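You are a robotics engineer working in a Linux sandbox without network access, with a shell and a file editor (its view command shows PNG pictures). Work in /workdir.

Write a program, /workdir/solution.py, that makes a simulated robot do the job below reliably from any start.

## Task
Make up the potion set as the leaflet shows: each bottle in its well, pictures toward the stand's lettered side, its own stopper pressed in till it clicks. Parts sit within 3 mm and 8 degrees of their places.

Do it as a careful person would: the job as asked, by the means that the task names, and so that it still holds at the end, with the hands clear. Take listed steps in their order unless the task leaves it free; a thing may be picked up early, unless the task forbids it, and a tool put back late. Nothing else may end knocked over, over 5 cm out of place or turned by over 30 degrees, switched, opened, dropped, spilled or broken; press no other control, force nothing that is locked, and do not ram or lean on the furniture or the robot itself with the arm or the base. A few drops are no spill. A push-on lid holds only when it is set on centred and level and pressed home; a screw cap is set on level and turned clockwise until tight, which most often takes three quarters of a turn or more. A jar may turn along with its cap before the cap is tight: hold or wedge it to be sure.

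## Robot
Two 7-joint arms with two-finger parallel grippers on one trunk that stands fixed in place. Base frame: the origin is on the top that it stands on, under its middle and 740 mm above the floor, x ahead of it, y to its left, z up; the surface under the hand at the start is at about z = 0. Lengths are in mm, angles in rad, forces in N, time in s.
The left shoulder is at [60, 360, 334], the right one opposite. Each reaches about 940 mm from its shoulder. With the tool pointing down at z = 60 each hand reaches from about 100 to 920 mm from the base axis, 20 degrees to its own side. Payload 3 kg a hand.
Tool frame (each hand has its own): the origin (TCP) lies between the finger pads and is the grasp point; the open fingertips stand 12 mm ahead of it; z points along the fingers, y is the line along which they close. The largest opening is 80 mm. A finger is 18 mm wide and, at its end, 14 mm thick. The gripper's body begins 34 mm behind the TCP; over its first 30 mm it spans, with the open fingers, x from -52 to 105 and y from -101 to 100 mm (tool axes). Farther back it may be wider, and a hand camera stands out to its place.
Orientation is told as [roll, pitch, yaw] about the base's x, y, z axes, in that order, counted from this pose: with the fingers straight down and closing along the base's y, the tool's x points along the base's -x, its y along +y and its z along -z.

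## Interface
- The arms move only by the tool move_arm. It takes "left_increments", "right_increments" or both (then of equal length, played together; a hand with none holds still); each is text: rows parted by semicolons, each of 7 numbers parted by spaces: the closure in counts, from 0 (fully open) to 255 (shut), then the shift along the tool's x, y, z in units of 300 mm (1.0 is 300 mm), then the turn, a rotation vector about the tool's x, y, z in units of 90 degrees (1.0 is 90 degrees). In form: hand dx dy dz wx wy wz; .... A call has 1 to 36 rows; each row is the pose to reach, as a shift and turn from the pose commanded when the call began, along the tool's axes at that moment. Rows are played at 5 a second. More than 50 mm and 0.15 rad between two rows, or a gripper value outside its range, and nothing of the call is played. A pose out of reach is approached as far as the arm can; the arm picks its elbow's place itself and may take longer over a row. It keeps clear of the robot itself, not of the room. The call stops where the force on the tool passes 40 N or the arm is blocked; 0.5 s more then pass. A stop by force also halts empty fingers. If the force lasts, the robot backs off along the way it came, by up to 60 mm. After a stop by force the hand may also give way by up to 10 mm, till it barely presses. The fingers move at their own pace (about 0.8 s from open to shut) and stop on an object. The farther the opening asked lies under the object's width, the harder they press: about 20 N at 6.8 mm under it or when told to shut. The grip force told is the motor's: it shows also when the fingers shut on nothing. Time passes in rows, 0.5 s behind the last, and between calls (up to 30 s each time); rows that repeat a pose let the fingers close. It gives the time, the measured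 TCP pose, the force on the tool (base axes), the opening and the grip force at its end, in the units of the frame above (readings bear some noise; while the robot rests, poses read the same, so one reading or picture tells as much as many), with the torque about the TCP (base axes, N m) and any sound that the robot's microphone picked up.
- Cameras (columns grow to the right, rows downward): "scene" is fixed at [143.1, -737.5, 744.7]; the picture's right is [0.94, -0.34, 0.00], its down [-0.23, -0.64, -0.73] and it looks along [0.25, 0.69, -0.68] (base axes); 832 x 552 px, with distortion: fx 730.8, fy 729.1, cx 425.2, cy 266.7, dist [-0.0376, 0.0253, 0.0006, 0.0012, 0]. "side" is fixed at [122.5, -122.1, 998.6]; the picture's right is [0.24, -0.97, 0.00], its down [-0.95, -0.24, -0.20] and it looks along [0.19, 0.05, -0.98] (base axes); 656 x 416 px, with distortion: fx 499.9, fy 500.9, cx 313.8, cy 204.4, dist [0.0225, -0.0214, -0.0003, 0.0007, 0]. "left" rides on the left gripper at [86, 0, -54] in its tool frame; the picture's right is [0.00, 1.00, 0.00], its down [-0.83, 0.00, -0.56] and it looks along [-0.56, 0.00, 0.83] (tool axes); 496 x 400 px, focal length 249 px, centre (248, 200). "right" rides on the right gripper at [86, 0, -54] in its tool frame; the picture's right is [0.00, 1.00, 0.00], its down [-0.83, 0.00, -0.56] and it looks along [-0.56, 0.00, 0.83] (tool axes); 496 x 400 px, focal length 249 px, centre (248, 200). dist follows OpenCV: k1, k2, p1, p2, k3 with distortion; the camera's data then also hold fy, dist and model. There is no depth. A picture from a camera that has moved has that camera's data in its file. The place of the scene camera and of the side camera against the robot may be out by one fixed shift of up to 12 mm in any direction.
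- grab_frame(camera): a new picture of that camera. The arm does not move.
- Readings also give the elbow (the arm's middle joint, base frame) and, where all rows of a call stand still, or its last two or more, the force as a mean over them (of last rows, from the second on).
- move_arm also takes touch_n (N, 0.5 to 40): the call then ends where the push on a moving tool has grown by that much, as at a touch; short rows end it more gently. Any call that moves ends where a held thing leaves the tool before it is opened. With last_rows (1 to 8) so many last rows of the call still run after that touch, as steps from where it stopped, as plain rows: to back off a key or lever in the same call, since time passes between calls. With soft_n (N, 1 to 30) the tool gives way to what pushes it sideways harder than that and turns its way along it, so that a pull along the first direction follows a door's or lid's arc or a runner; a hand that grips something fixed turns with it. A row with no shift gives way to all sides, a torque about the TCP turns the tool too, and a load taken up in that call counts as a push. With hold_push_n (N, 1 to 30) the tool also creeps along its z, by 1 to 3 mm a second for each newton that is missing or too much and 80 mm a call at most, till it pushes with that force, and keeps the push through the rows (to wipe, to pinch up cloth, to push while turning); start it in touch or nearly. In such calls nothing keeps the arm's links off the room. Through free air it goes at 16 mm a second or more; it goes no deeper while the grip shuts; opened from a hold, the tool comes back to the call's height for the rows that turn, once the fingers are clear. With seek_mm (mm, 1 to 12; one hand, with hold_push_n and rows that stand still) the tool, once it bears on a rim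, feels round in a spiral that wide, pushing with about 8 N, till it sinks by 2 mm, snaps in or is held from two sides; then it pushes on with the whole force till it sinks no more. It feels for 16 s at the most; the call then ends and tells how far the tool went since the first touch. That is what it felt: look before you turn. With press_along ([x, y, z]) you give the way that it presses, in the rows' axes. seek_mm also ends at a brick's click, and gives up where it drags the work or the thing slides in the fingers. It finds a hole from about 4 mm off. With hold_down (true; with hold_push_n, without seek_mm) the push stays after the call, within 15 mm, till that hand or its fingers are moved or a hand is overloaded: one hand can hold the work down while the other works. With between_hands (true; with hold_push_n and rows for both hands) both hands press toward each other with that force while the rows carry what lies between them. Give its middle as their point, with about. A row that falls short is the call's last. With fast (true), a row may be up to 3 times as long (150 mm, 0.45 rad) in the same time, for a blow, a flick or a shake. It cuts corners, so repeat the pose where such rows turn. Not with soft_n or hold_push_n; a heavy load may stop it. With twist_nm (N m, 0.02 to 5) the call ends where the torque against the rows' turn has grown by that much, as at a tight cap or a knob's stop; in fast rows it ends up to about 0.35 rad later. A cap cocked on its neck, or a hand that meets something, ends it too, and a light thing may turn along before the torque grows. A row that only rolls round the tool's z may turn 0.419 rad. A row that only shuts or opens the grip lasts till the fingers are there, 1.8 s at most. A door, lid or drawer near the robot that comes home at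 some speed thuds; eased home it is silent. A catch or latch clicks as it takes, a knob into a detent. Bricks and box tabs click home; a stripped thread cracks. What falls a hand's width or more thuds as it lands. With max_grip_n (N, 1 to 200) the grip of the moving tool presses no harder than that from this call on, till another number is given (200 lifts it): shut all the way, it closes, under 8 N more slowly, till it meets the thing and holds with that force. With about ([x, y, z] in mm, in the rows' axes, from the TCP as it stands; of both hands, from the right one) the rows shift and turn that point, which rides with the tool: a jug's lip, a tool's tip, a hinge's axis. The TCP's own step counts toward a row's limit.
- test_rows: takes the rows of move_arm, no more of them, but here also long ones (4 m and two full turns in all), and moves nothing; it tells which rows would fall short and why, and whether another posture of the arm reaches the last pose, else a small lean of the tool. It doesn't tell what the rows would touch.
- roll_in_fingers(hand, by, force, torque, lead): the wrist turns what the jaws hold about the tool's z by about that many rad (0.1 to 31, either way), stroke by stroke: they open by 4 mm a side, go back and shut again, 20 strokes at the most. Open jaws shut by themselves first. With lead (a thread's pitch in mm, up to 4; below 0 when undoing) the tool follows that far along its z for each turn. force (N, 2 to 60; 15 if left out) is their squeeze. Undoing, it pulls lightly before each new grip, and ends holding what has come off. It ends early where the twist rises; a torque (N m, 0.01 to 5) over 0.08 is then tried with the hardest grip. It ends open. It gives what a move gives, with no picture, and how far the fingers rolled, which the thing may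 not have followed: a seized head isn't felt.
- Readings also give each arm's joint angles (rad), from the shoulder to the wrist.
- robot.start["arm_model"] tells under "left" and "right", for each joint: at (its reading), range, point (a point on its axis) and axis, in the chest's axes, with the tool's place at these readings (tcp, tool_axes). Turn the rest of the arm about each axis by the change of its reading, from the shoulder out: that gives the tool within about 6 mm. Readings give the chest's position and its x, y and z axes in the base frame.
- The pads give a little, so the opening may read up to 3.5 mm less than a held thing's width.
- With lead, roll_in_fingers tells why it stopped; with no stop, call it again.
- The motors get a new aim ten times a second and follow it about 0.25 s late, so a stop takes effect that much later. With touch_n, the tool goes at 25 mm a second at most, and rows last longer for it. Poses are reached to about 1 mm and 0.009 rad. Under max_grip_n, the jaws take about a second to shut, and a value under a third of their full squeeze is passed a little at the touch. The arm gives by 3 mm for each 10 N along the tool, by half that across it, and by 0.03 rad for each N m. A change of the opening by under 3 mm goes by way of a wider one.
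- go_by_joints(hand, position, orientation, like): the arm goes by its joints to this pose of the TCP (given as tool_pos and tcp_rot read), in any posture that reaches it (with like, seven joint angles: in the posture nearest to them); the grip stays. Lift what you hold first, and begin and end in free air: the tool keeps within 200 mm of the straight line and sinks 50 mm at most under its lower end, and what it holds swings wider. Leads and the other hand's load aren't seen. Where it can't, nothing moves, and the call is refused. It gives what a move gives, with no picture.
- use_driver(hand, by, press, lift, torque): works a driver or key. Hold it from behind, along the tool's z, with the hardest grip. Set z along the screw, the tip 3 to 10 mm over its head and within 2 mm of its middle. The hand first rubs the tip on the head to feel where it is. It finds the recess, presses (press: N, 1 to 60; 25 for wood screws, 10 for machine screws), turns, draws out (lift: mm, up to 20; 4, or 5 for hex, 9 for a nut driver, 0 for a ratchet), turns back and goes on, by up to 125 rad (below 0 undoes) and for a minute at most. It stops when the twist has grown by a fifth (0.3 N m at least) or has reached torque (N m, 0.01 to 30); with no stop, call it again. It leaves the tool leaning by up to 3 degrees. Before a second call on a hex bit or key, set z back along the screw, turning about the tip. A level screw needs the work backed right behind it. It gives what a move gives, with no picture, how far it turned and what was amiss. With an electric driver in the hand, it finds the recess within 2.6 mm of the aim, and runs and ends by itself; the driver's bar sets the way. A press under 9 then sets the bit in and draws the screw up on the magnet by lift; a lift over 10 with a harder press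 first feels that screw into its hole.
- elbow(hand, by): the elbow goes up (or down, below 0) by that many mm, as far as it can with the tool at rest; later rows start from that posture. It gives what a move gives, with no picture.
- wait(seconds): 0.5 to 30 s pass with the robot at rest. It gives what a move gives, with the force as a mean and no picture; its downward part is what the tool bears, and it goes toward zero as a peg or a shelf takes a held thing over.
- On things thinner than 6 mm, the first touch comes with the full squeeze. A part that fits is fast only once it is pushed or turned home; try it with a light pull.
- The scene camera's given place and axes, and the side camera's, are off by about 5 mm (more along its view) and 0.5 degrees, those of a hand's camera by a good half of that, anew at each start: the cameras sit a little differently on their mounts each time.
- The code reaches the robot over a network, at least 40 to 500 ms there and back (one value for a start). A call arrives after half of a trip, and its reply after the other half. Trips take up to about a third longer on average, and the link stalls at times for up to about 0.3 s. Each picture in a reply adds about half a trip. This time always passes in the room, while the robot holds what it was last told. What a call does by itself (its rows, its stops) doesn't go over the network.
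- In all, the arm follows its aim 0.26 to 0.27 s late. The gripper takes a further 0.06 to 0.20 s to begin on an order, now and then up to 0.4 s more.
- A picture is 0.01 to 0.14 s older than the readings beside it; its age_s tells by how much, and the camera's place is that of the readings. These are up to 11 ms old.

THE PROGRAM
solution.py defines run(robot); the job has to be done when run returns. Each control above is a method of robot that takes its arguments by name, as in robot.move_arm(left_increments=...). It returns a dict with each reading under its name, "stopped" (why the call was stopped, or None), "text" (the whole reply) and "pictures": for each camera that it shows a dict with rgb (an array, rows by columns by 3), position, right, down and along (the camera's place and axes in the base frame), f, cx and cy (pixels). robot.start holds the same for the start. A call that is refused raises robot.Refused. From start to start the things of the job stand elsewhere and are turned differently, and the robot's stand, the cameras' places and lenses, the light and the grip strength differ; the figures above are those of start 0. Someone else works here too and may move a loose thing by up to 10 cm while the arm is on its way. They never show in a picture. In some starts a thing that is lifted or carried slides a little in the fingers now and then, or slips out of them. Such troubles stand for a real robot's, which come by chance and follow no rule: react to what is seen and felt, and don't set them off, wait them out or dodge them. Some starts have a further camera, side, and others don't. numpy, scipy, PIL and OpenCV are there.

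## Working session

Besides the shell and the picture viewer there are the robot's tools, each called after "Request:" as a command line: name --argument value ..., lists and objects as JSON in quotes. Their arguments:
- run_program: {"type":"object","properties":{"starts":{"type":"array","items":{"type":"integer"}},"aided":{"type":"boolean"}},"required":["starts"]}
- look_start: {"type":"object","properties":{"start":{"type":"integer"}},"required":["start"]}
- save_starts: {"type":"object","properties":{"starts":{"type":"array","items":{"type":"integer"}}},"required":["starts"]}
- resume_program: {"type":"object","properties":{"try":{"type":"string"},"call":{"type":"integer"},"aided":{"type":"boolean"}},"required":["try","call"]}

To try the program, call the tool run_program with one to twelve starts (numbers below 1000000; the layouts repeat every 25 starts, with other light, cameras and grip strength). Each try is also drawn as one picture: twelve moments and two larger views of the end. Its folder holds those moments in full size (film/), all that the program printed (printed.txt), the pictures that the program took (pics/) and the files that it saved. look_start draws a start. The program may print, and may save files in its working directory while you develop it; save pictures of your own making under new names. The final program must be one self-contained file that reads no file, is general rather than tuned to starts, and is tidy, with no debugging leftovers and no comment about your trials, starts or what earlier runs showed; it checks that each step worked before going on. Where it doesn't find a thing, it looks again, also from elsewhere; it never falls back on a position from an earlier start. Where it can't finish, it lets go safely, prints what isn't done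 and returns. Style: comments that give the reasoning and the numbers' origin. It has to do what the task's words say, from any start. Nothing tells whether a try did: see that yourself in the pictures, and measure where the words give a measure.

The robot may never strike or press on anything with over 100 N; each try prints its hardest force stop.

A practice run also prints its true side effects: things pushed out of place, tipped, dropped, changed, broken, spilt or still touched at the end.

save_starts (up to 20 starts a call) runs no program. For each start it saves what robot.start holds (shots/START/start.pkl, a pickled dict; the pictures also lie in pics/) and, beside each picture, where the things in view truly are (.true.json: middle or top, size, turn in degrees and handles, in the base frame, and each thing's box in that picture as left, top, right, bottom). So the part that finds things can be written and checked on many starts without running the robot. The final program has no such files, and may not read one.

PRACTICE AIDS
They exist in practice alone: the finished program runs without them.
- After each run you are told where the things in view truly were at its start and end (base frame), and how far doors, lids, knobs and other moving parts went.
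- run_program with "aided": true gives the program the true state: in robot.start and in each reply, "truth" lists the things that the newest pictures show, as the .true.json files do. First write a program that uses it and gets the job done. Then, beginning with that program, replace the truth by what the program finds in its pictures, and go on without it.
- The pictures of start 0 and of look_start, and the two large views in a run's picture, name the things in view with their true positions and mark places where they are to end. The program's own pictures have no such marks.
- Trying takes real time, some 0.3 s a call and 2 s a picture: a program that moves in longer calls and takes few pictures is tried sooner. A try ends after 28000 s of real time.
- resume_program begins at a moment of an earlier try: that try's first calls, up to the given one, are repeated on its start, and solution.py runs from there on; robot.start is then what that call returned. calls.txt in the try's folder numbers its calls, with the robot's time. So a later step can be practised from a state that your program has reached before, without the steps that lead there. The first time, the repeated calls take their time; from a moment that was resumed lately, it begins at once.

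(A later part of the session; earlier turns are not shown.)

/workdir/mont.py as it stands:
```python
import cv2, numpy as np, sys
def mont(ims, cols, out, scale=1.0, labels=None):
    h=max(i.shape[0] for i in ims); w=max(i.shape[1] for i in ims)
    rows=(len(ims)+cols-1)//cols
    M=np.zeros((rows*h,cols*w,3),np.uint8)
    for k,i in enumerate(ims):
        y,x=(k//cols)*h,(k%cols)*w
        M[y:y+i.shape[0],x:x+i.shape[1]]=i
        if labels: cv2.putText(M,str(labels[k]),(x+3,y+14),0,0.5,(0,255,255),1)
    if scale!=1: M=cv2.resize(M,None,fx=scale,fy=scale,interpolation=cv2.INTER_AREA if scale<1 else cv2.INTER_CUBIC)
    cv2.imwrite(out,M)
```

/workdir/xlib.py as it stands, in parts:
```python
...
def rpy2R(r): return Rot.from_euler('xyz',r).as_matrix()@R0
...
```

View /workdir/v/a.png

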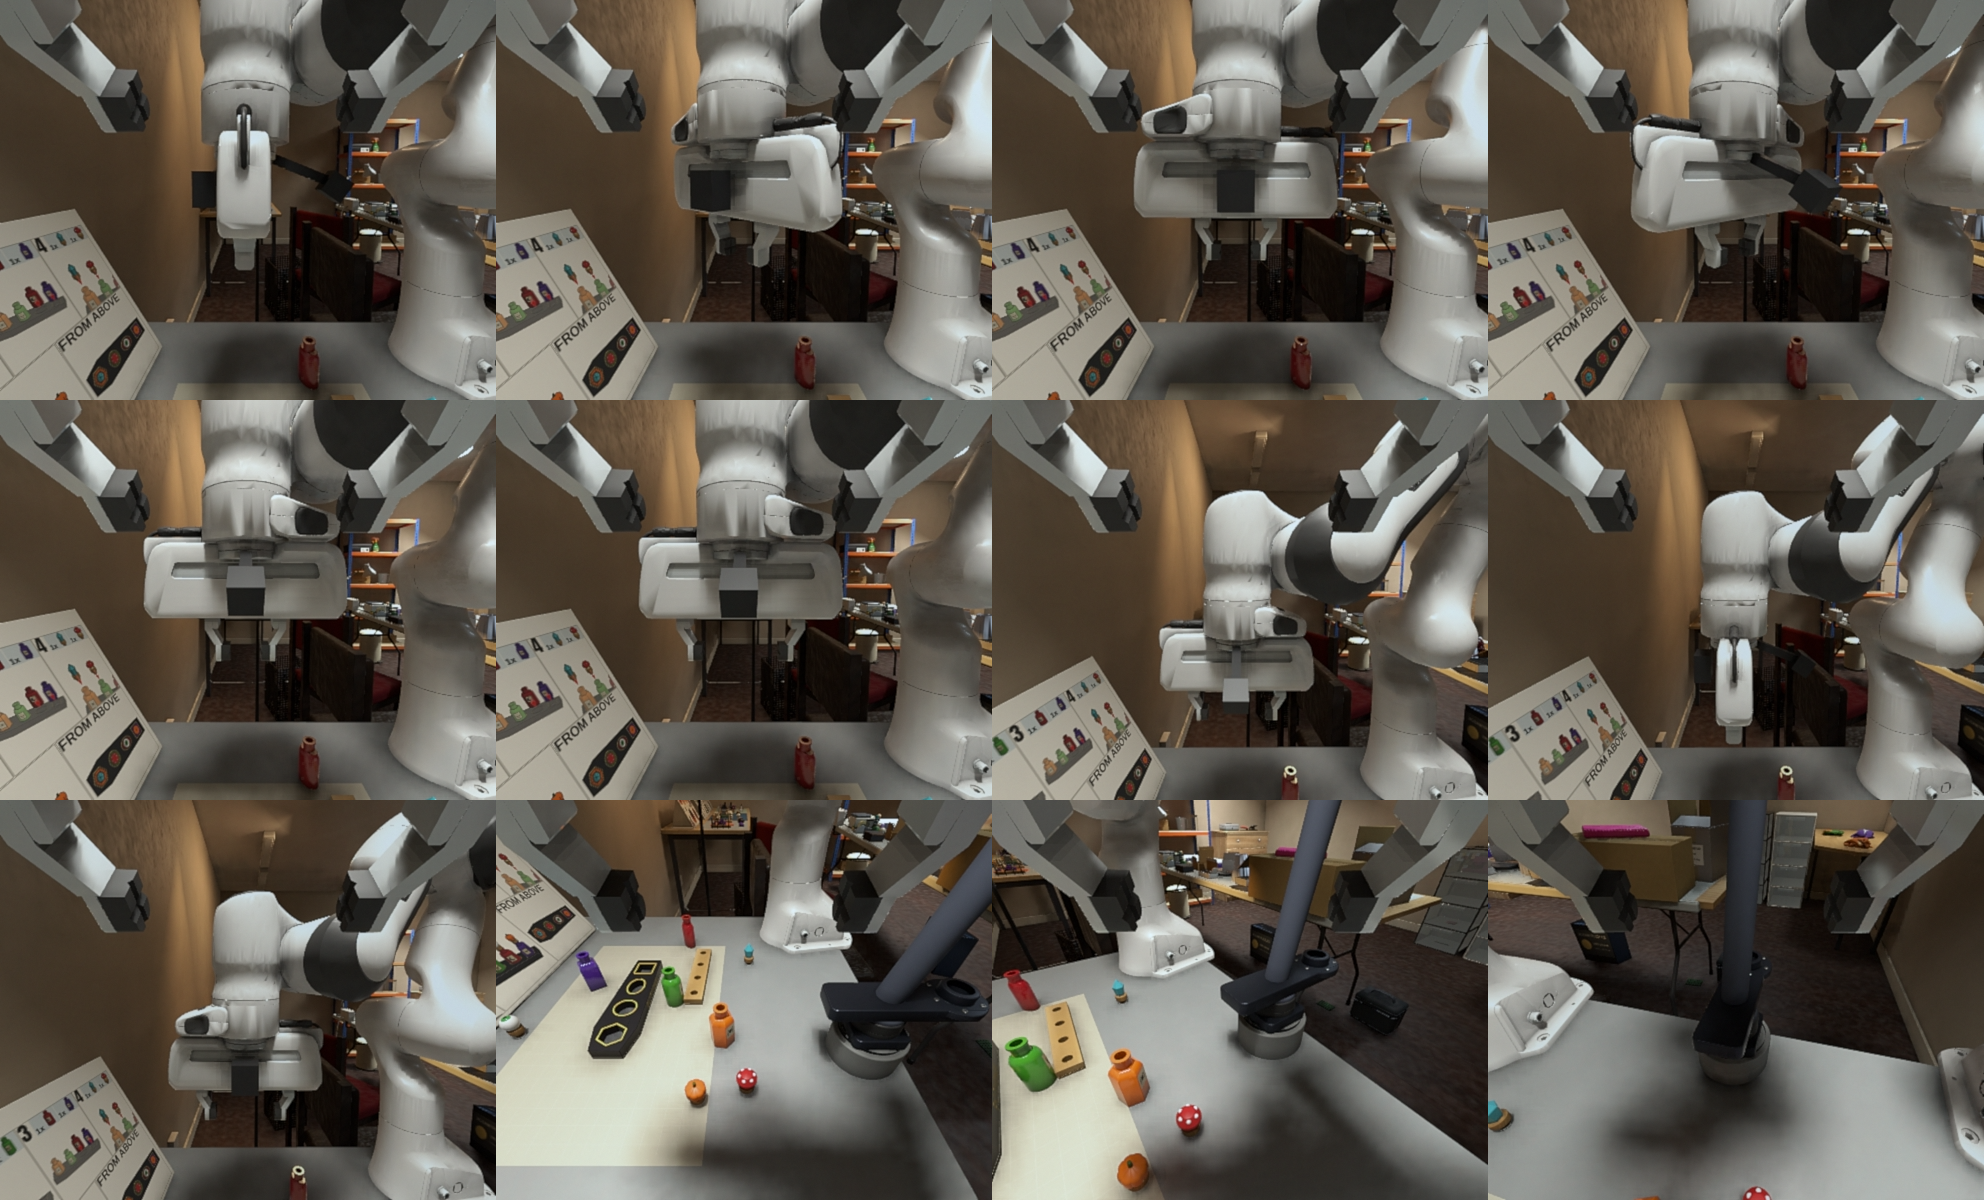

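View /workdir/v/b.png

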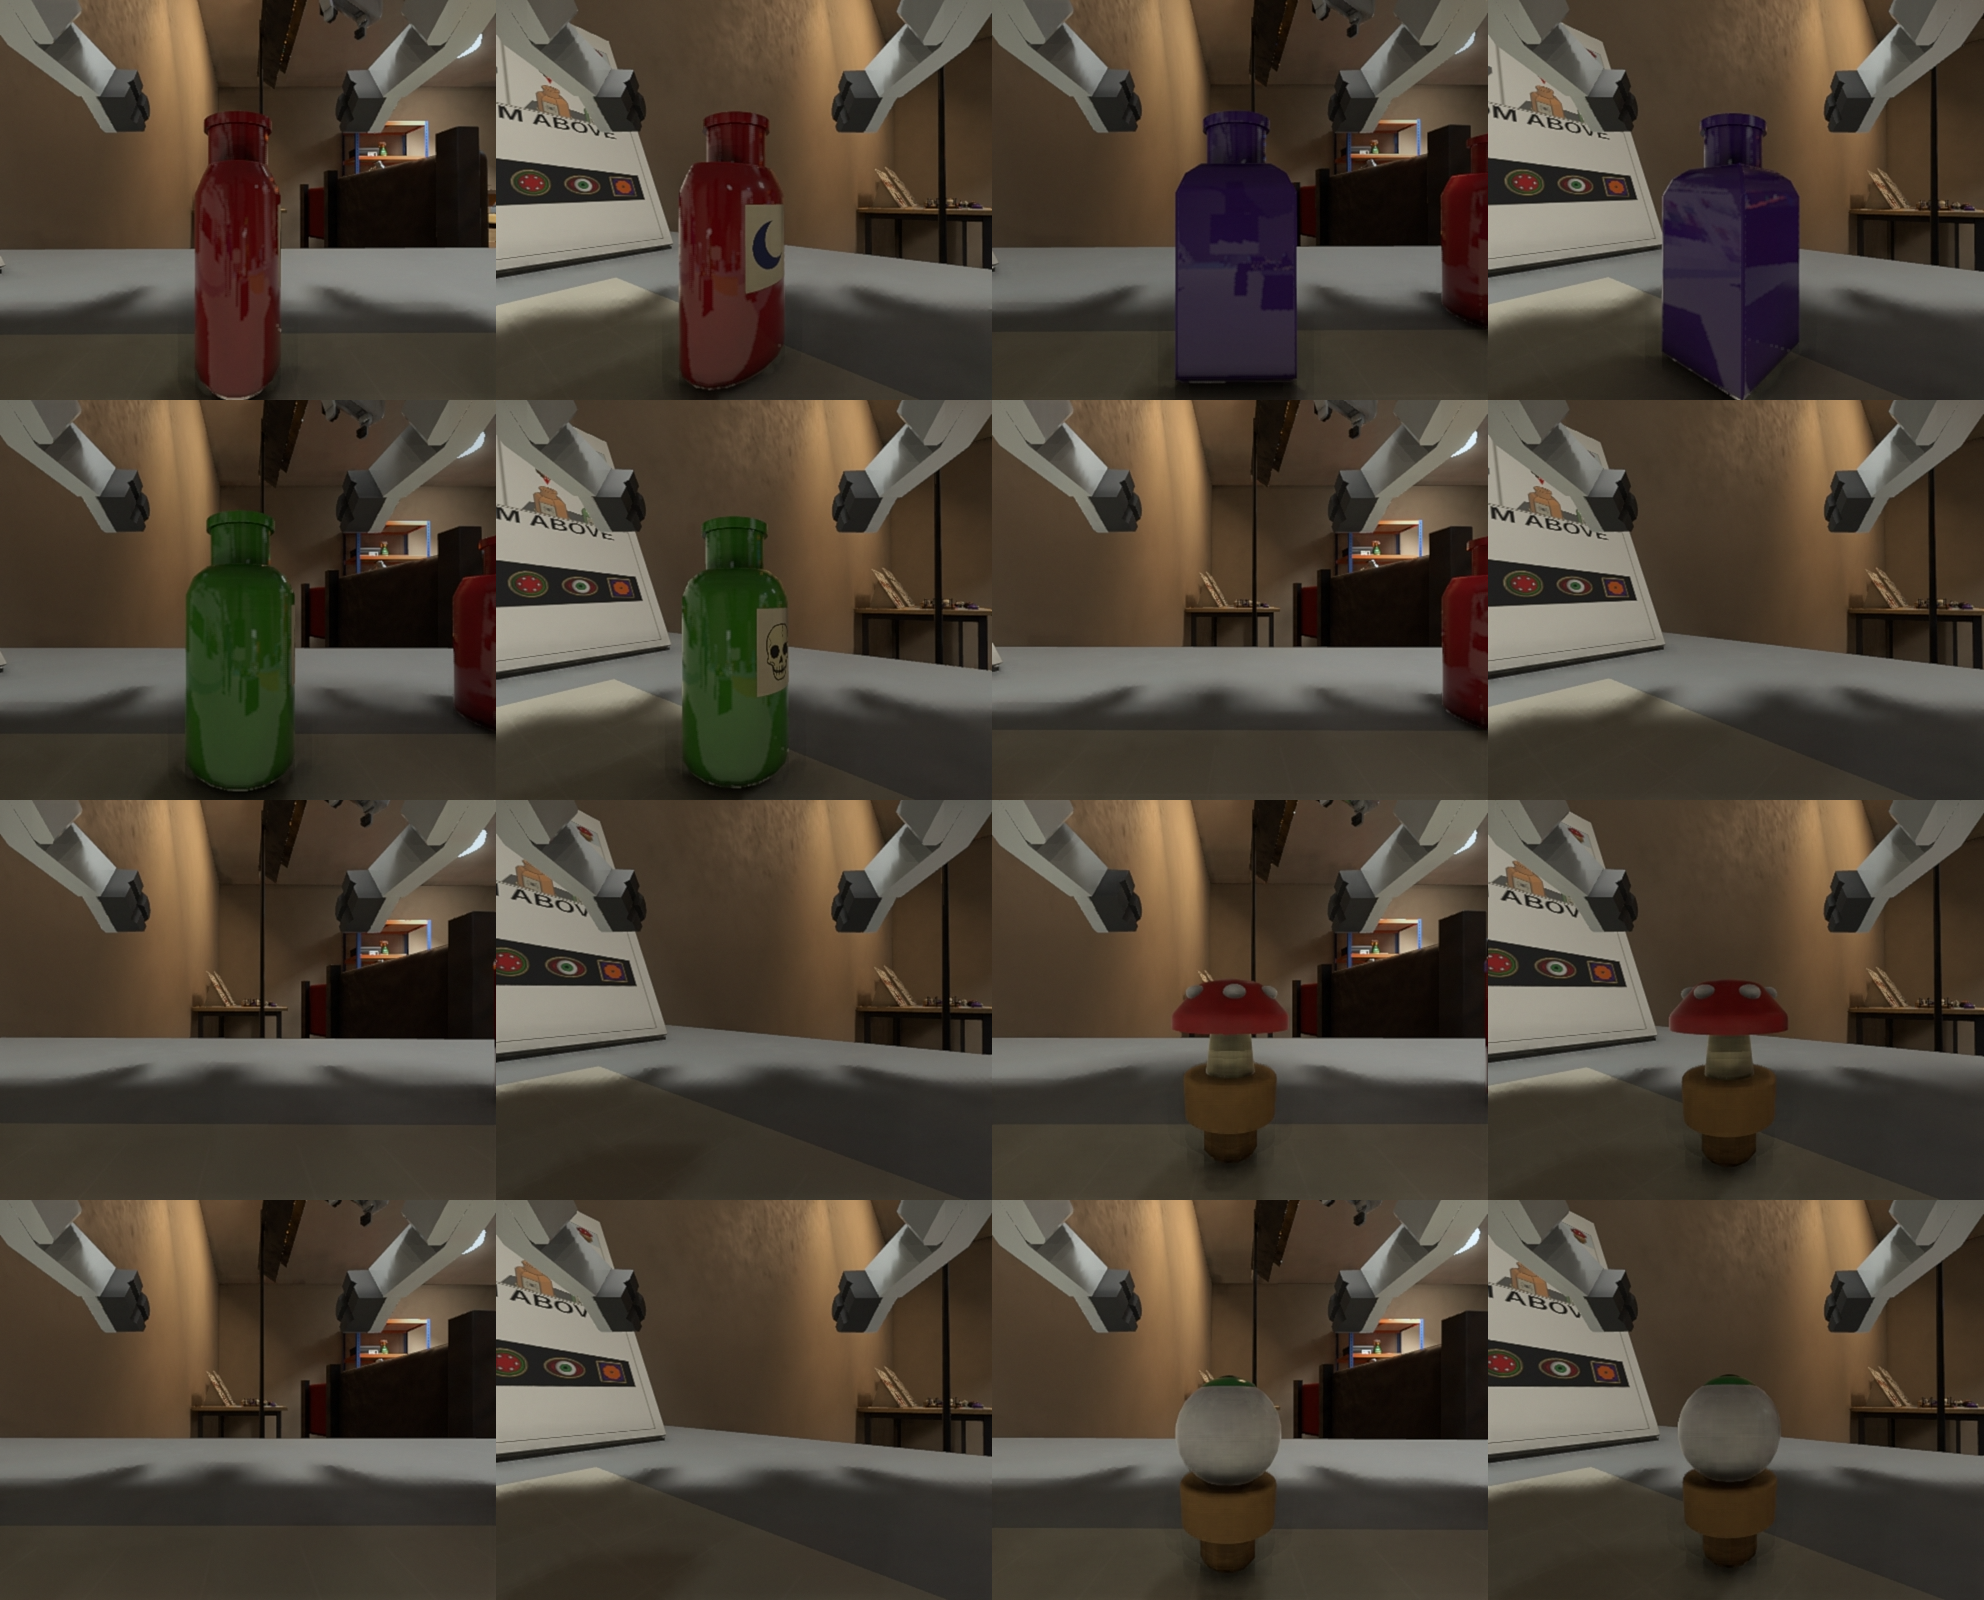

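View /workdir/v/c.png

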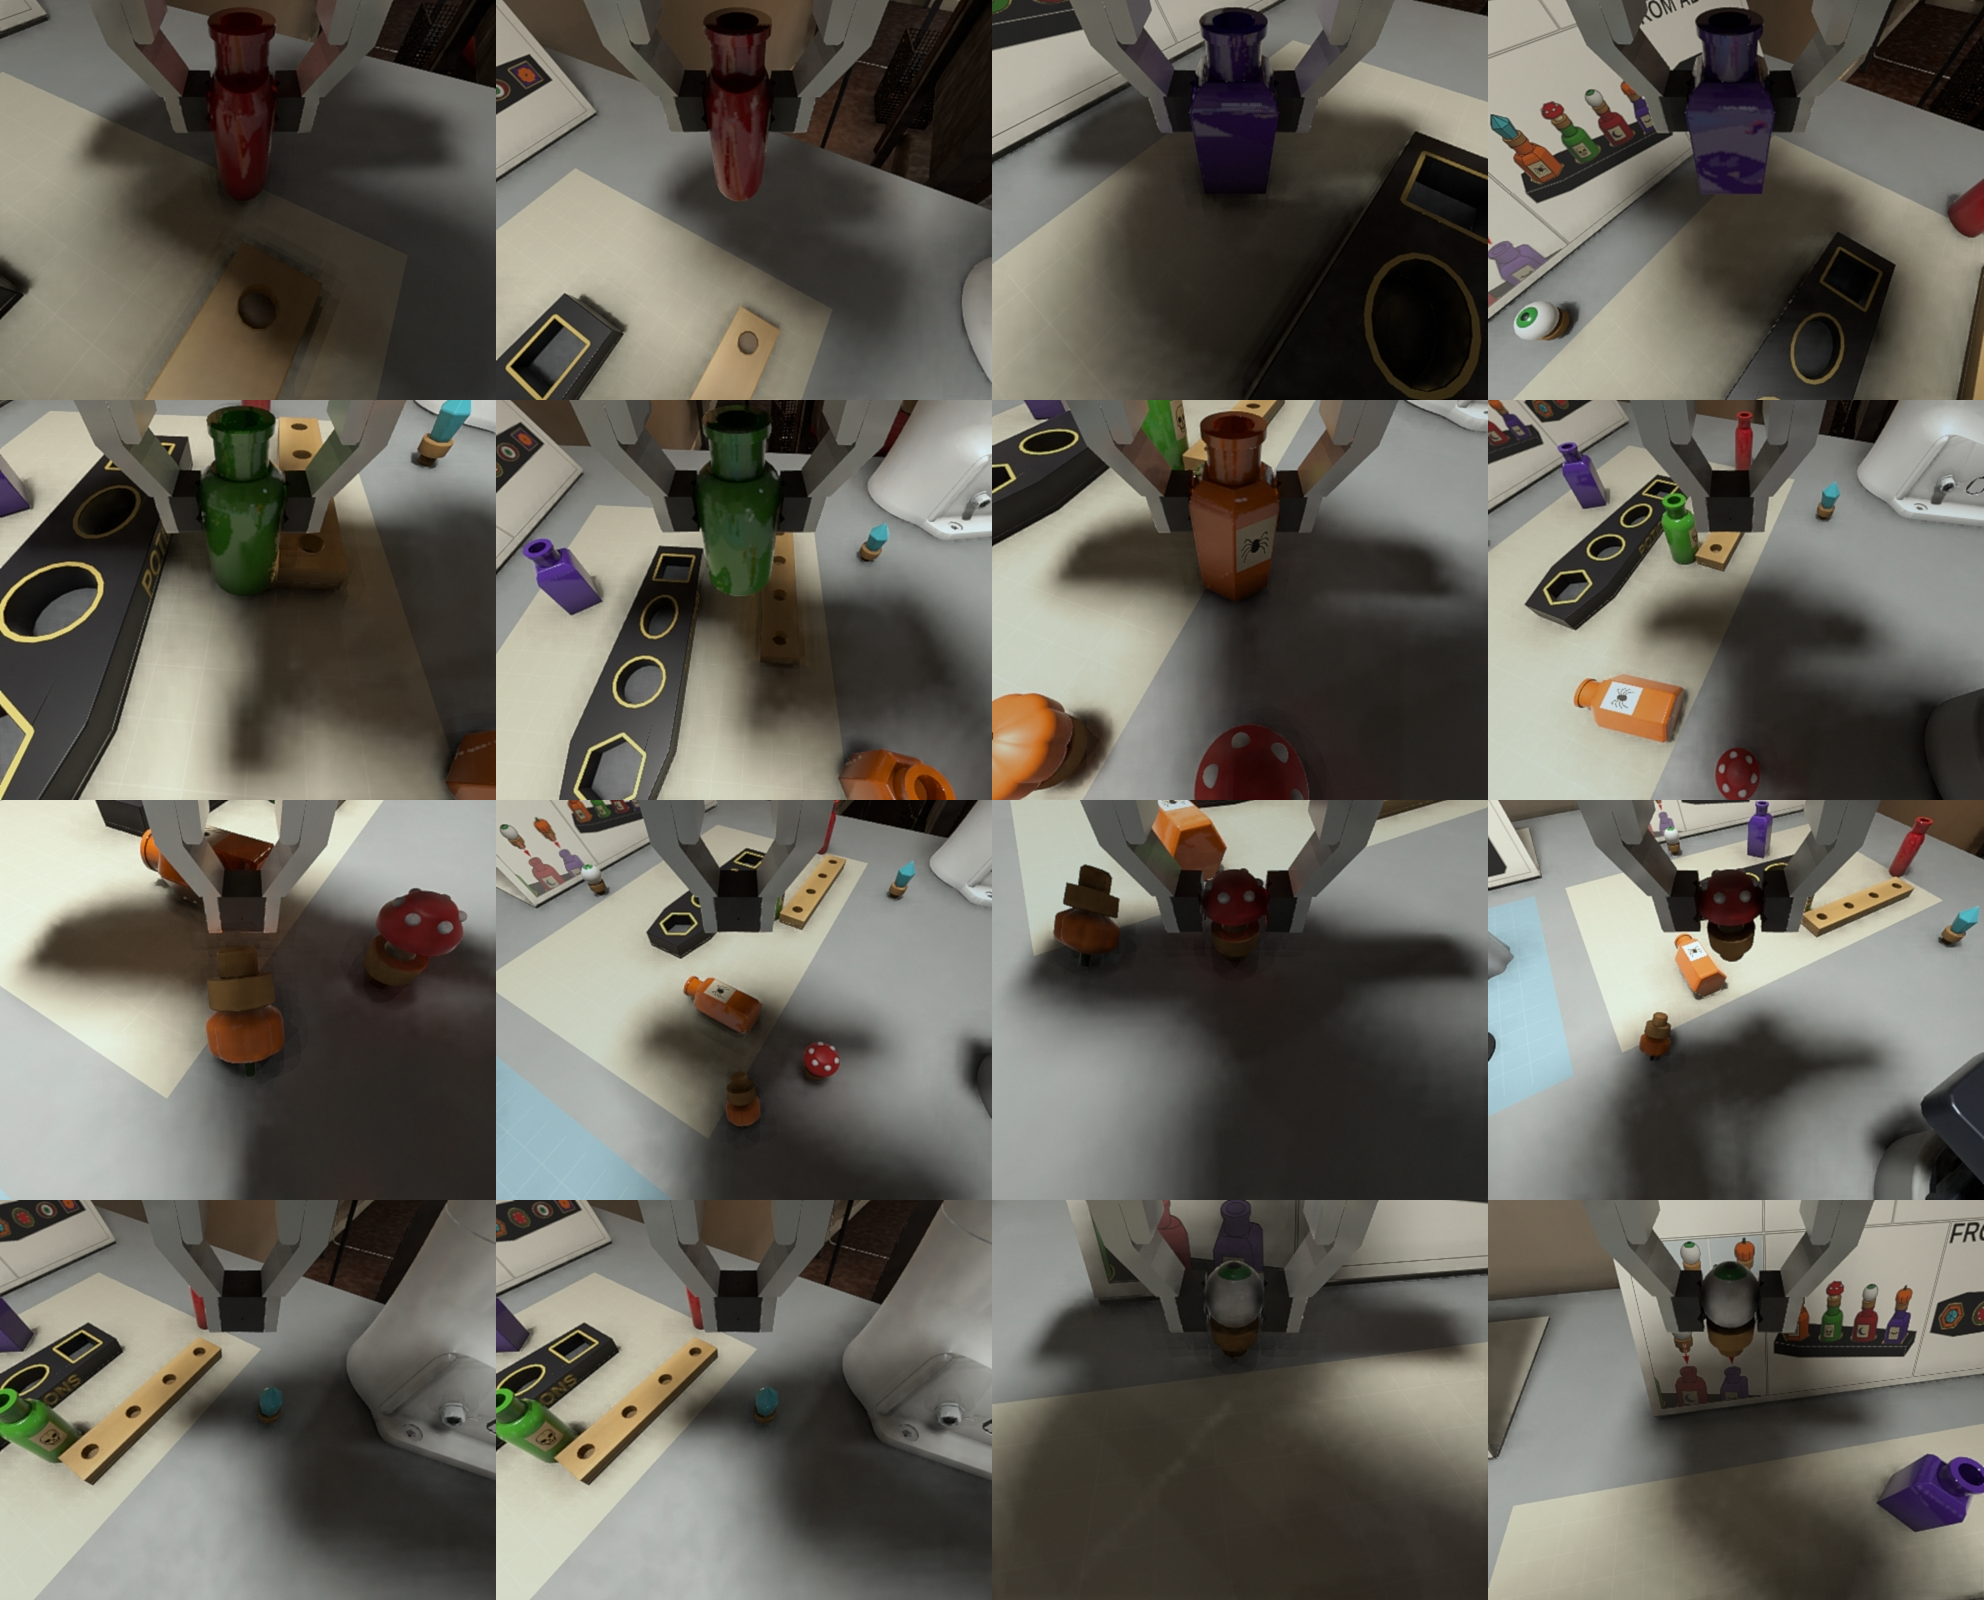

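```bash
cd /workdir; grep -A5 '## crystal' runs/006_start0/printed.txt | cut -c1-250; cat > geo.py <<'E'
import numpy as np, cv2, pickle
def proj(p,P):
    q=(np.asarray(P,float)-p['position'])@np.array([p['right'],p['down'],p['along']]).T
    return np.stack([p['f']*q[...,0]/q[...,2]+p['cx'],p['f']*q[...,1]/q[...,2]+p['cy']],-1)
def rect(p,o,ex,ey,w,h,s):
    u,v=np.meshgrid((np.arange(int(w*s))+.5)/s-w/2,(np.arange(int(h*s))+.5)/s-h/2)
    P=np.array(o)+u[...,None]*np.array(ex)+v[...,None]*np.array(ey)
    uv=proj(p,P).astype(np.float32)-0.5
    return cv2.remap(p['rgb'][:,:,::-1].copy(),uv[...,0],uv[...,1],cv2.INTER_CUBIC)
def grid(im,w,h,s,step=10,x0=0,y0=0):
    for x in range(-300,300,step):
        X=int((x-x0+w/2)*s)
        if 0<=X<im.shape[1]: im[:,X]=im[:,X]*0.6+np.array([100,100,0]); cv2.putText(im,str(x),(X+1,10),0,0.35,(255,255,0))
    for y in range(-300,300,step):
        Y=int((-(y-y0)+h/2)*s)
        if 0<=Y<im.shape[0]: im[Y]=im[Y]*0.6+np.array([100,100,0]); cv2.putText(im,str(y),(0,Y-1),0,0.35,(255,255,0))
    return im
E
python3 -c "
from mont import *
from geo import *
L=pickle.load(open('runs/004_start0/log.pkl','rb'))
p=[l for l in L if l[0]=='grab'][0][1]['pictures']['right']
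L=pickle.load(open('runs/005_start0/log.pkl','rb'))
ims=[grid(rect(q,[366,-97,20],[0,-1,0],[-1,0,0],250,90,6),250,90,6) for q in [p,L[35][2]]]
mont(ims,1,'v/a.png',1)
L=pickle.load(open('runs/006_start0/log.pkl','rb'))
ims=[]
for l in L:
    if l[0][:4]=='side' and l[0].split()[1] in('oval','square','round','toadstool','eyeball'):
        p=l[2]; r=-np.array(p['right']); b='bottle' in l[0]; s=7 if b else 11.2; w,h=(50,80) if b else (31.25,50)
        im=rect(p,[400,-290,h/2-5],r,[0,0,-1],w,h,s); im=(255*(im/255.)**0.6).astype(np.uint8)
        ims.append(grid(im,w,h,s,5,0,h/2-5))
mont(ims,5,'v/b.png',1)
"
```

```text
## crystal stopper
go left [ 162. -227.  150.] [ 0.    0.   -1.05] err [-1.  37.8 -0.2] [0.004 0.    0.07 ] None [] 1.1s t 349.9 F [1.2, -0.1, 0.6] w 54.6 0.1
go left [ 162. -227.   48.] [ 0.    0.   -1.05] err [-0.1 38.  98.8] [ 0.003 -0.001  0.072] None [] 0.4s t 350.9 F [0.5, -0.3, 0.0] w 54.6 0.0
go left [ 162. -227.   28.] [ 0.    0.   -1.05] err [ -0.2  38.  118.8] [ 0.003 -0.001  0.072] None [] 0.5s t 351.9 F [1.3, -0.4, -0.1] w 54.6 0.0
go left [ 162. -227.   28.] [ 0.    0.   -1.05] err [ -0.2  38.  118.8] [ 0.003 -0.001  0.072] None [] 0.6s t 353.4 F [0.0, 1.0, -0.4] w 0.0 14.0
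go left [ 162. -227.  150.] [ 0.    0.   -1.05] err [-0.2 38.  -3.2] [ 0.003 -0.001  0.072] None [] 0.4s t 354.9 F [-0.5, -0.2, -0.4] w 0.0 14.5
```

View /workdir/v/a.png

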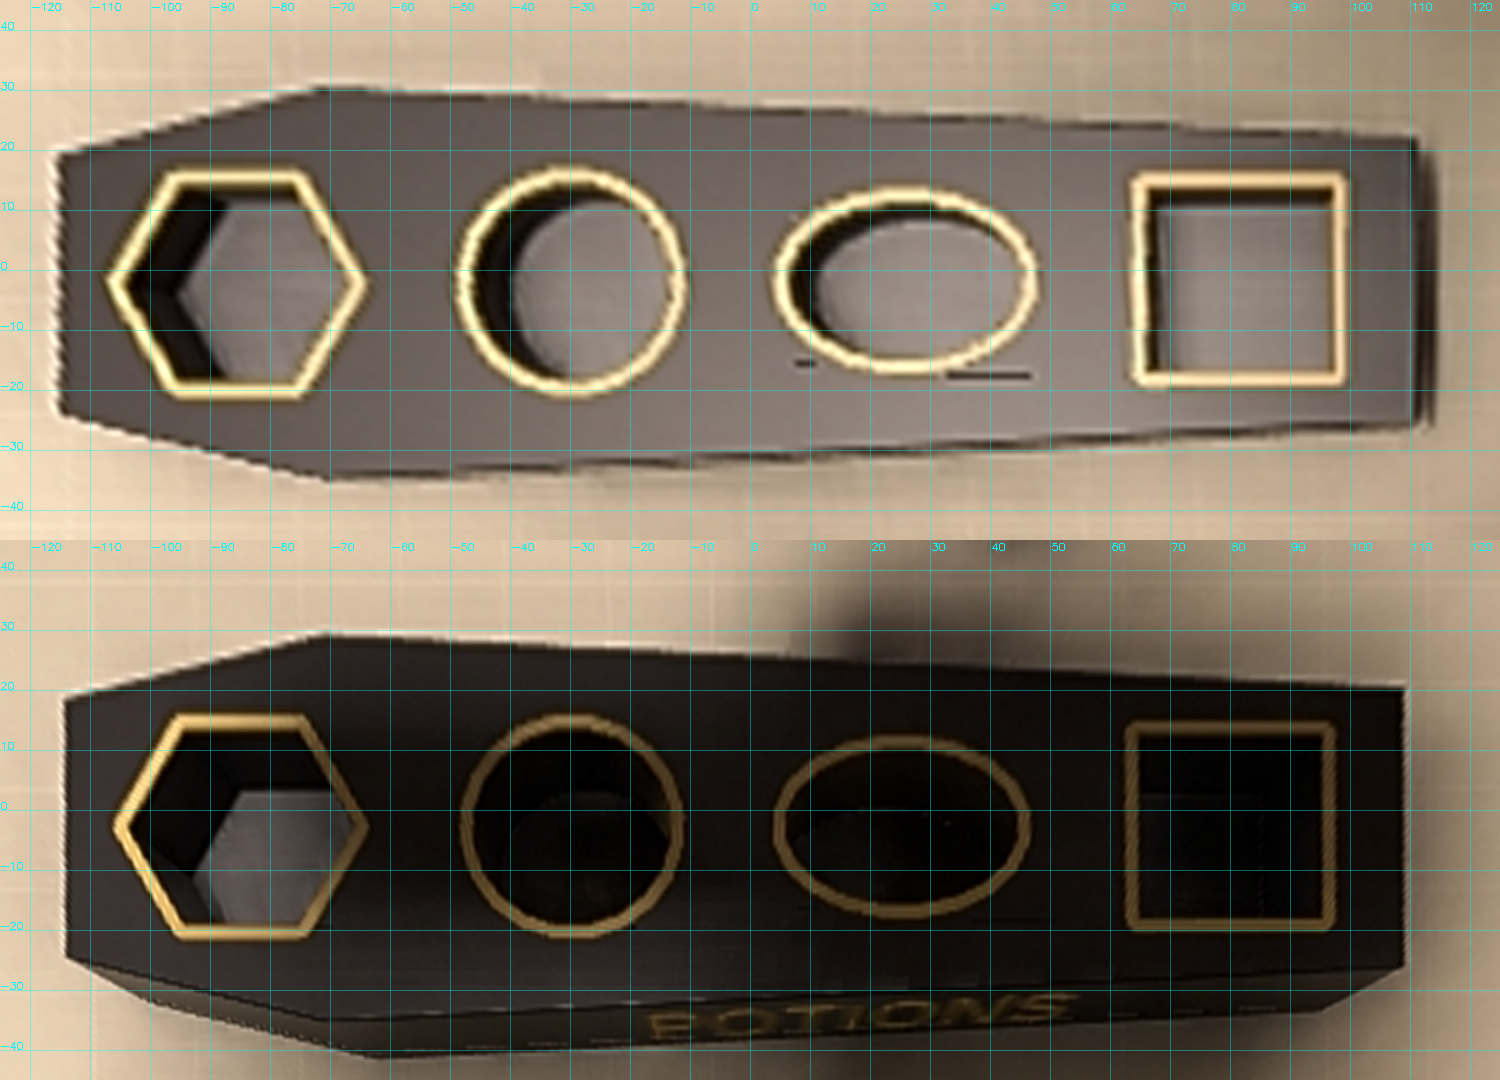

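View /workdir/v/b.png

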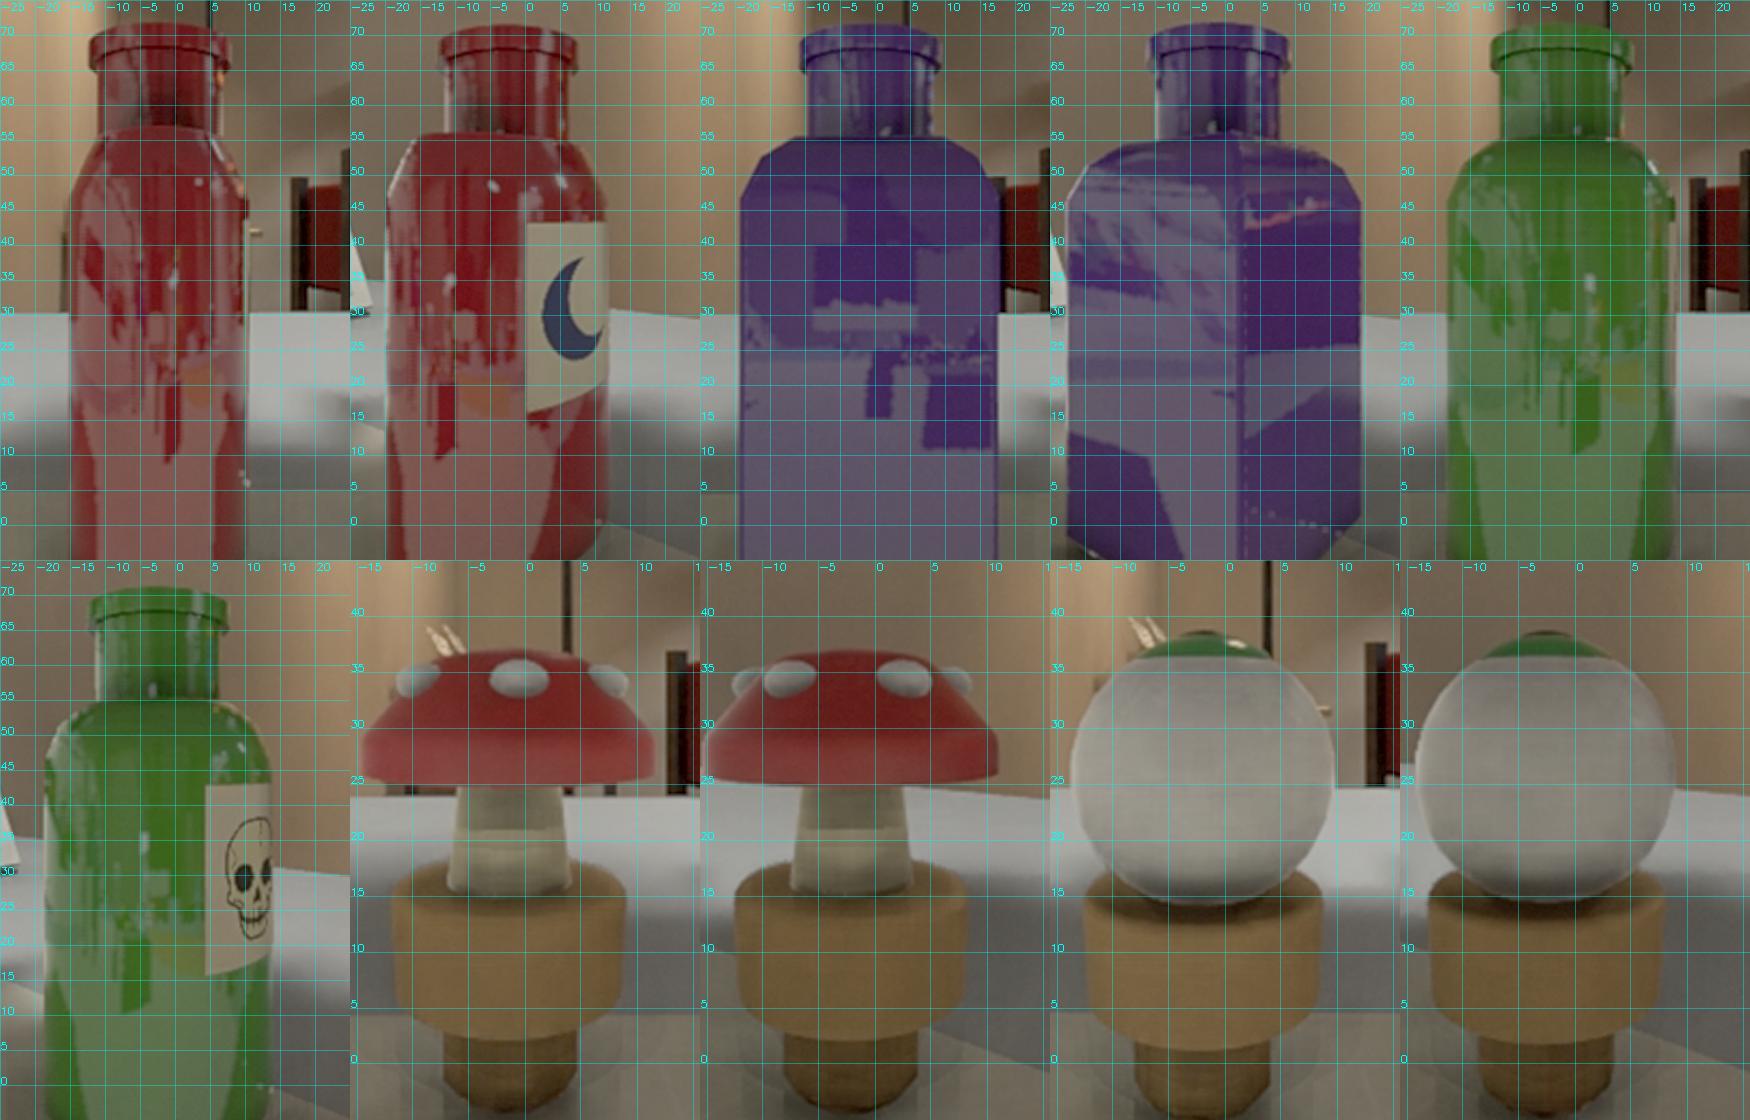

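```bash
cd /workdir; cat > t_stand.py <<'E'
from geo import *
from scipy.spatial.transform import Rotation as Rot
from scipy.optimize import least_squares
from scipy.ndimage import map_coordinates
import sys
from xlib import rpy2R
def rims(g):
    # g: hex apothem, round r, oval a, b, square half, pitch
    P=[];N=[]
    for k in range(6):
        a=np.pi/6+k*np.pi/3; n=np.array([np.cos(a),np.sin(a)]); t=np.array([-n[1],n[0]])
        for s in np.linspace(-7,7,6): P.append([-1.5*g[5],0]+n*g[0]+t*s); N.append(n)
    for a in np.arange(36)*np.pi/18:
        n=np.array([np.cos(a),np.sin(a)]); P.append([-.5*g[5],0]+n*g[1]); N.append(n)
        m=n/[g[2],g[3]]; P.append([.5*g[5],0]+n*[g[2],g[3]]); N.append(m/np.linalg.norm(m))
    for k in range(4):
        a=k*np.pi/2; n=np.array([np.cos(a),np.sin(a)]); t=np.array([-n[1],n[0]])
        for s in np.linspace(-13,13,9): P.append([1.5*g[5],0]+n*g[4]+t*s); N.append(n)
    return np.c_[P,np.zeros(len(P))],np.c_[N,np.zeros(len(P))]
def cam(p,c):
    A=np.array([p['right'],p['down'],p['along']]); q=dict(p)
    q['position']=p['position']+A.T@c[:3]; A=Rot.from_rotvec(c[3:6]).as_matrix()@A
    q['right'],q['down'],q['along']=A; return q
run,camn=sys.argv[1:3]
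L=[l for l in pickle.load(open(f'runs/{run}/log.pkl','rb')) if l[1]==camn]
x=np.r_[np.zeros(6),366,-97,20,-np.pi/2,17.8,17.8,20.8,14.3,16.8,56,0,0]
def world(x):
    P,N=rims(x[10:16]); R=Rot.from_euler('z',x[9]).as_matrix(); return P@R.T+x[6:9],N@R.T
for it,rng in enumerate((8,5,3,2,2)):
    P,N=world(x); obs=[]
    for l in L:
        p=cam(l[2],x[:6]); z=(P-p['position'])@p['along']
        uv=proj(p,P); T=np.cross(N,[0,0,1]); t=proj(p,P+T*.1)-uv; t/=np.linalg.norm(t,axis=1)[:,None]; n=np.c_[t[:,1],-t[:,0]]
        w=np.abs(((proj(p,P+N)-uv)*n).sum(1))
        ok=(z>40)&(z<260)&(uv[:,0]>8)&(uv[:,0]<488)&(uv[:,1]>8)&(uv[:,1]<260)&(w>0.7)
        if ok.sum()<20: continue
        im=l[2]['rgb'].astype(float); G=(im[...,0]+im[...,1])/2-im[...,2]*1.15; V=im.mean(2)
        s=np.arange(-rng-5,rng+5.01,.25)
        idx=[];m=[]
        for i in np.where(ok)[0]:
            q=uv[i]+s[:,None]*n[i]-.5
            g=map_coordinates(V,[q[:,1],q[:,0]],order=1); gg=map_coordinates(G,[q[:,1],q[:,0]],order=1)
            h=int(round((w[i]*1.1+1.2)*4)); 
            if h>20: h=20
            sc=g[20:-20]-np.maximum(g[20-h:len(g)-20-h],g[20+h:len(g)-20+h]); k=np.argmax(sc)
            if sc[k]<0.45*g[k+20] or gg[k+20]<0.1*g[k+20] or sc[k]<12: continue
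            k+=20; seg=g[k-h:k+h+1]
            # half-height crossings
            a=(seg[0]+seg[h])/2; b=(seg[-1]+seg[h])/2
            i0=np.where(seg[:h+1]<a)[0][-1]; i1=h+np.where(seg[h:]<b)[0][0]
            e0=i0+(a-seg[i0])/(seg[i0+1]-seg[i0]); e1=i1-(b-seg[i1])/(seg[i1-1]-seg[i1])
            c=s[k]+((e0+e1)/2-h)/4
            idx.append(i); m.append(np.r_[uv[i]+c*n[i],n[i],(e1-e0)/4/w[i],w[i]])
        if len(idx)>20: obs.append((l,np.array(idx),np.array(m)))
    def res(x,split=False):
        P,N=world(x); r=[((proj(cam(l[2],x[:6]),P[i])+x[16:18]*0-m[:,:2])*m[:,2:4]).sum(1) for l,i,m in obs]
        return r if split else np.concatenate(r+[x[16:18]])
    x=least_squares(res,x,loss='soft_l1',f_scale=.3,x_scale=[1,1,1,.01,.01,.01,1,1,1,.01]+[1]*8).x
    r=res(x); print(len(obs),len(r),np.median(abs(r)).round(3),x.round(3))
M=np.concatenate([m for l,i,m in obs]); print('rim width',np.median(M[M[:,5]>1.6,4]))
P,N=world(x)
for (l,i,m),r in zip(obs,res(x,True)):
    f=lambda d:((proj(cam(l[2],x[:6]),P[i]+np.r_[d,0])-m[:,:2])*m[:,2:4]).sum(1)
    s=least_squares(f,np.zeros(2),loss='soft_l1',f_scale=.3)
    R=rpy2R(l[3][camn+'_tcp_rot']); 
    print(l[0][:20],len(r),np.median(abs(r)).round(2),s.x.round(2),np.median(abs(s.fun)).round(2), (R.T@(l[2]['position']-np.array(l[3][camn+'_tool_pos']))).round(1),(R.T@l[2]['along']).round(4))
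E
python3 t_stand.py 005_start0 right; python3 t_stand.py 006_start0 left
```

```text
15 1099 0.149 [-7.69000e-01  1.09830e+01 -1.32020e+01 -0.00000e+00  5.00000e-03
 -1.00000e-03  3.66445e+02 -9.64370e+01  3.45870e+01 -1.57000e+00
  1.78240e+01  1.77680e+01  2.08020e+01  1.43560e+01  1.68450e+01
  5.59930e+01  0.00000e+00  0.00000e+00]
16 1131 0.113 [-7.30000e-01  1.08700e+01 -1.29320e+01 -1.00000e-03  6.00000e-03
 -1.00000e-03  3.66463e+02 -9.64380e+01  3.42480e+01 -1.57100e+00
  1.78380e+01  1.79250e+01  2.09750e+01  1.44500e+01  1.68540e+01
  5.59930e+01  0.00000e+00  0.00000e+00]
16 1130 0.114 [-7.31000e-01  1.08350e+01 -1.28780e+01 -1.00000e-03  6.00000e-03
 -1.00000e-03  3.66463e+02 -9.64380e+01  3.41840e+01 -1.57100e+00
  1.78380e+01  1.79250e+01  2.09760e+01  1.44500e+01  1.68540e+01
  5.59930e+01  0.00000e+00  0.00000e+00]
16 1130 0.114 [-7.31000e-01  1.08330e+01 -1.28750e+01 -1.00000e-03  6.00000e-03
 -1.00000e-03  3.66463e+02 -9.64380e+01  3.41800e+01 -1.57100e+00
  1.78380e+01  1.79250e+01  2.09760e+01  1.44500e+01  1.68540e+01
  5.59930e+01  0.00000e+00  0.00000e+00]
16 1130 0.114 [-7.31000e-01  1.08340e+01 -1.28760e+01 -1.00000e-03  6.00000e-03
 -1.00000e-03  3.66463e+02 -9.64380e+01  3.41810e+01 -1.57100e+00
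  1.78380e+01  1.79250e+01  2.09760e+01  1.44500e+01  1.68540e+01
  5.59930e+01  0.00000e+00  0.00000e+00]
rim width 2.094761951095081
oval potion bottle 33 0.2 [-0.08  0.14] 0.05 [ 86.7   1.  -54. ] [-5.604e-01 -4.000e-04  8.282e-01]
oval potion bottle 33 0.21 [-0.17 -0.02] 0.04 [ 86.5   0.5 -53.8] [-0.562  -0.      0.8272]
oval potion bottle 32 0.06 [-0.01  0.03] 0.04 [ 86.5   0.9 -53.8] [-0.5617 -0.0009  0.8274]
square potion bottle 25 0.32 [ 0.16 -0.19] 0.09 [ 86.5   0.6 -53.6] [-0.5616  0.0012  0.8275]
square potion bottle 92 0.14 [ 0.07 -0.02] 0.09 [ 85.9   0.4 -53.9] [-0.5643  0.001   0.8255]
square potion bottle 91 0.16 [-0.07  0.12] 0.07 [ 85.6   0.3 -53.7] [-0.5633 -0.0009  0.8262]
square potion bottle 27 0.12 [0.22 0.04] 0.07 [ 86.2  -0.4 -53.6] [-0.5621 -0.0029  0.827 ]
round potion bottle 87 0.08 [0.01 0.02] 0.07 [ 86.4   0.2 -53.7] [-0.562   0.0019  0.8271]
round potion bottle 85 0.18 [ 0.11 -0.12] 0.09 [ 85.6  -0.  -53.8] [-0.5628 -0.0021  0.8266]
round potion bottle 113 0.14 [-0.01  0.05] 0.14 [ 86.5  -0.5 -54.1] [-0.5619 -0.003   0.8272]
six-sided potion bot 30 0.22 [-0.31 -0.15] 0.07 [ 85.9  -0.6 -53.4] [-0.5632  0.0009  0.8263]
eyeball stopper 23 0.1 [ 0.06 -0.07] 0.07 [ 86.4   0.7 -53.5] [-0.5623 -0.      0.8269]
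potion stand 101 0.11 [-0.1  -0.02] 0.11 [ 86.8   0.5 -53.5] [-5.627e-01  4.000e-04  8.267e-01]
potion stand 136 0.07 [0.   0.02] 0.07 [ 86.    0.5 -53.9] [-5.623e-01 -6.000e-04  8.269e-01]
potion stand 99 0.09 [-0.04  0.04] 0.07 [ 85.9   0.1 -53.9] [-0.5627 -0.0022  0.8266]
potion stand 121 0.11 [ 0.03 -0.06] 0.1 [ 86.3  -0.8 -53.3] [-0.5628  0.0011  0.8265]
8 374 0.113 [-1.21900e+00  2.34770e+01 -3.49320e+01  6.00000e-03  6.00000e-03
  1.00000e-03  3.65701e+02 -9.55610e+01  6.08770e+01 -1.57100e+00
  1.79010e+01  1.77470e+01  2.07240e+01  1.41980e+01  1.68090e+01
  5.60130e+01  0.00000e+00  0.00000e+00]
8 399 0.078 [-1.00200e+00  2.48690e+01 -3.68290e+01  7.00000e-03  6.00000e-03
  1.00000e-03  3.65836e+02 -9.57280e+01  6.31940e+01 -1.57100e+00
  1.78850e+01  1.78840e+01  2.09660e+01  1.44440e+01  1.68300e+01
  5.60110e+01  0.00000e+00  0.00000e+00]
8 397 0.079 [-9.93000e-01  2.53200e+01 -3.74860e+01  7.00000e-03  6.00000e-03
  1.00000e-03  3.65842e+02 -9.57220e+01  6.39920e+01 -1.57100e+00
  1.78790e+01  1.78870e+01  2.09680e+01  1.44430e+01  1.68320e+01
  5.60140e+01  0.00000e+00  0.00000e+00]
8 397 0.079 [-9.89000e-01  2.52310e+01 -3.73490e+01  7.00000e-03  6.00000e-03
  1.00000e-03  3.65846e+02 -9.57240e+01  6.38290e+01 -1.57100e+00
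  1.78820e+01  1.78870e+01  2.09690e+01  1.44440e+01  1.68330e+01
  5.60130e+01  0.00000e+00  0.00000e+00]
8 397 0.079 [-9.90000e-01  2.52430e+01 -3.73680e+01  7.00000e-03  6.00000e-03
  1.00000e-03  3.65845e+02 -9.57250e+01  6.38520e+01 -1.57100e+00
  1.78840e+01  1.78870e+01  2.09690e+01  1.44430e+01  1.68330e+01
  5.60140e+01  0.00000e+00  0.00000e+00]
rim width 2.1875790619085427
held oval potion bot 32 0.05 [0.   0.02] 0.03 [ 86.8   0.1 -54. ] [-5.627e-01  7.000e-04  8.266e-01]
held square potion b 50 0.15 [ 0.01 -0.07] 0.15 [ 87.   -0.1 -53.9] [-5.618e-01  6.000e-04  8.273e-01]
held square potion b 72 0.1 [-0.01  0.09] 0.07 [ 86.6   0.3 -53.6] [-5.622e-01  4.000e-04  8.270e-01]
held round potion bo 32 0.15 [-0.03  0.07] 0.17 [ 87.   -0.4 -53.9] [-0.5629  0.0013  0.8266]
held round potion bo 107 0.08 [ 0.02 -0.09] 0.05 [ 86.7  -0.2 -54.2] [-5.620e-01 -3.000e-04  8.271e-01]
held six-sided potio 48 0.07 [-0.02  0.05] 0.06 [ 86.9   0.1 -53.9] [-5.611e-01 -5.000e-04  8.278e-01]
held crystal stopper 27 0.07 [ 0.03 -0.05] 0.06 [ 86.7   0.2 -54.2] [-0.5619 -0.0013  0.8272]
held crystal stopper 27 0.07 [ 0.02 -0.05] 0.06 [ 86.7   0.2 -54.2] [-0.5618 -0.0014  0.8273]
```

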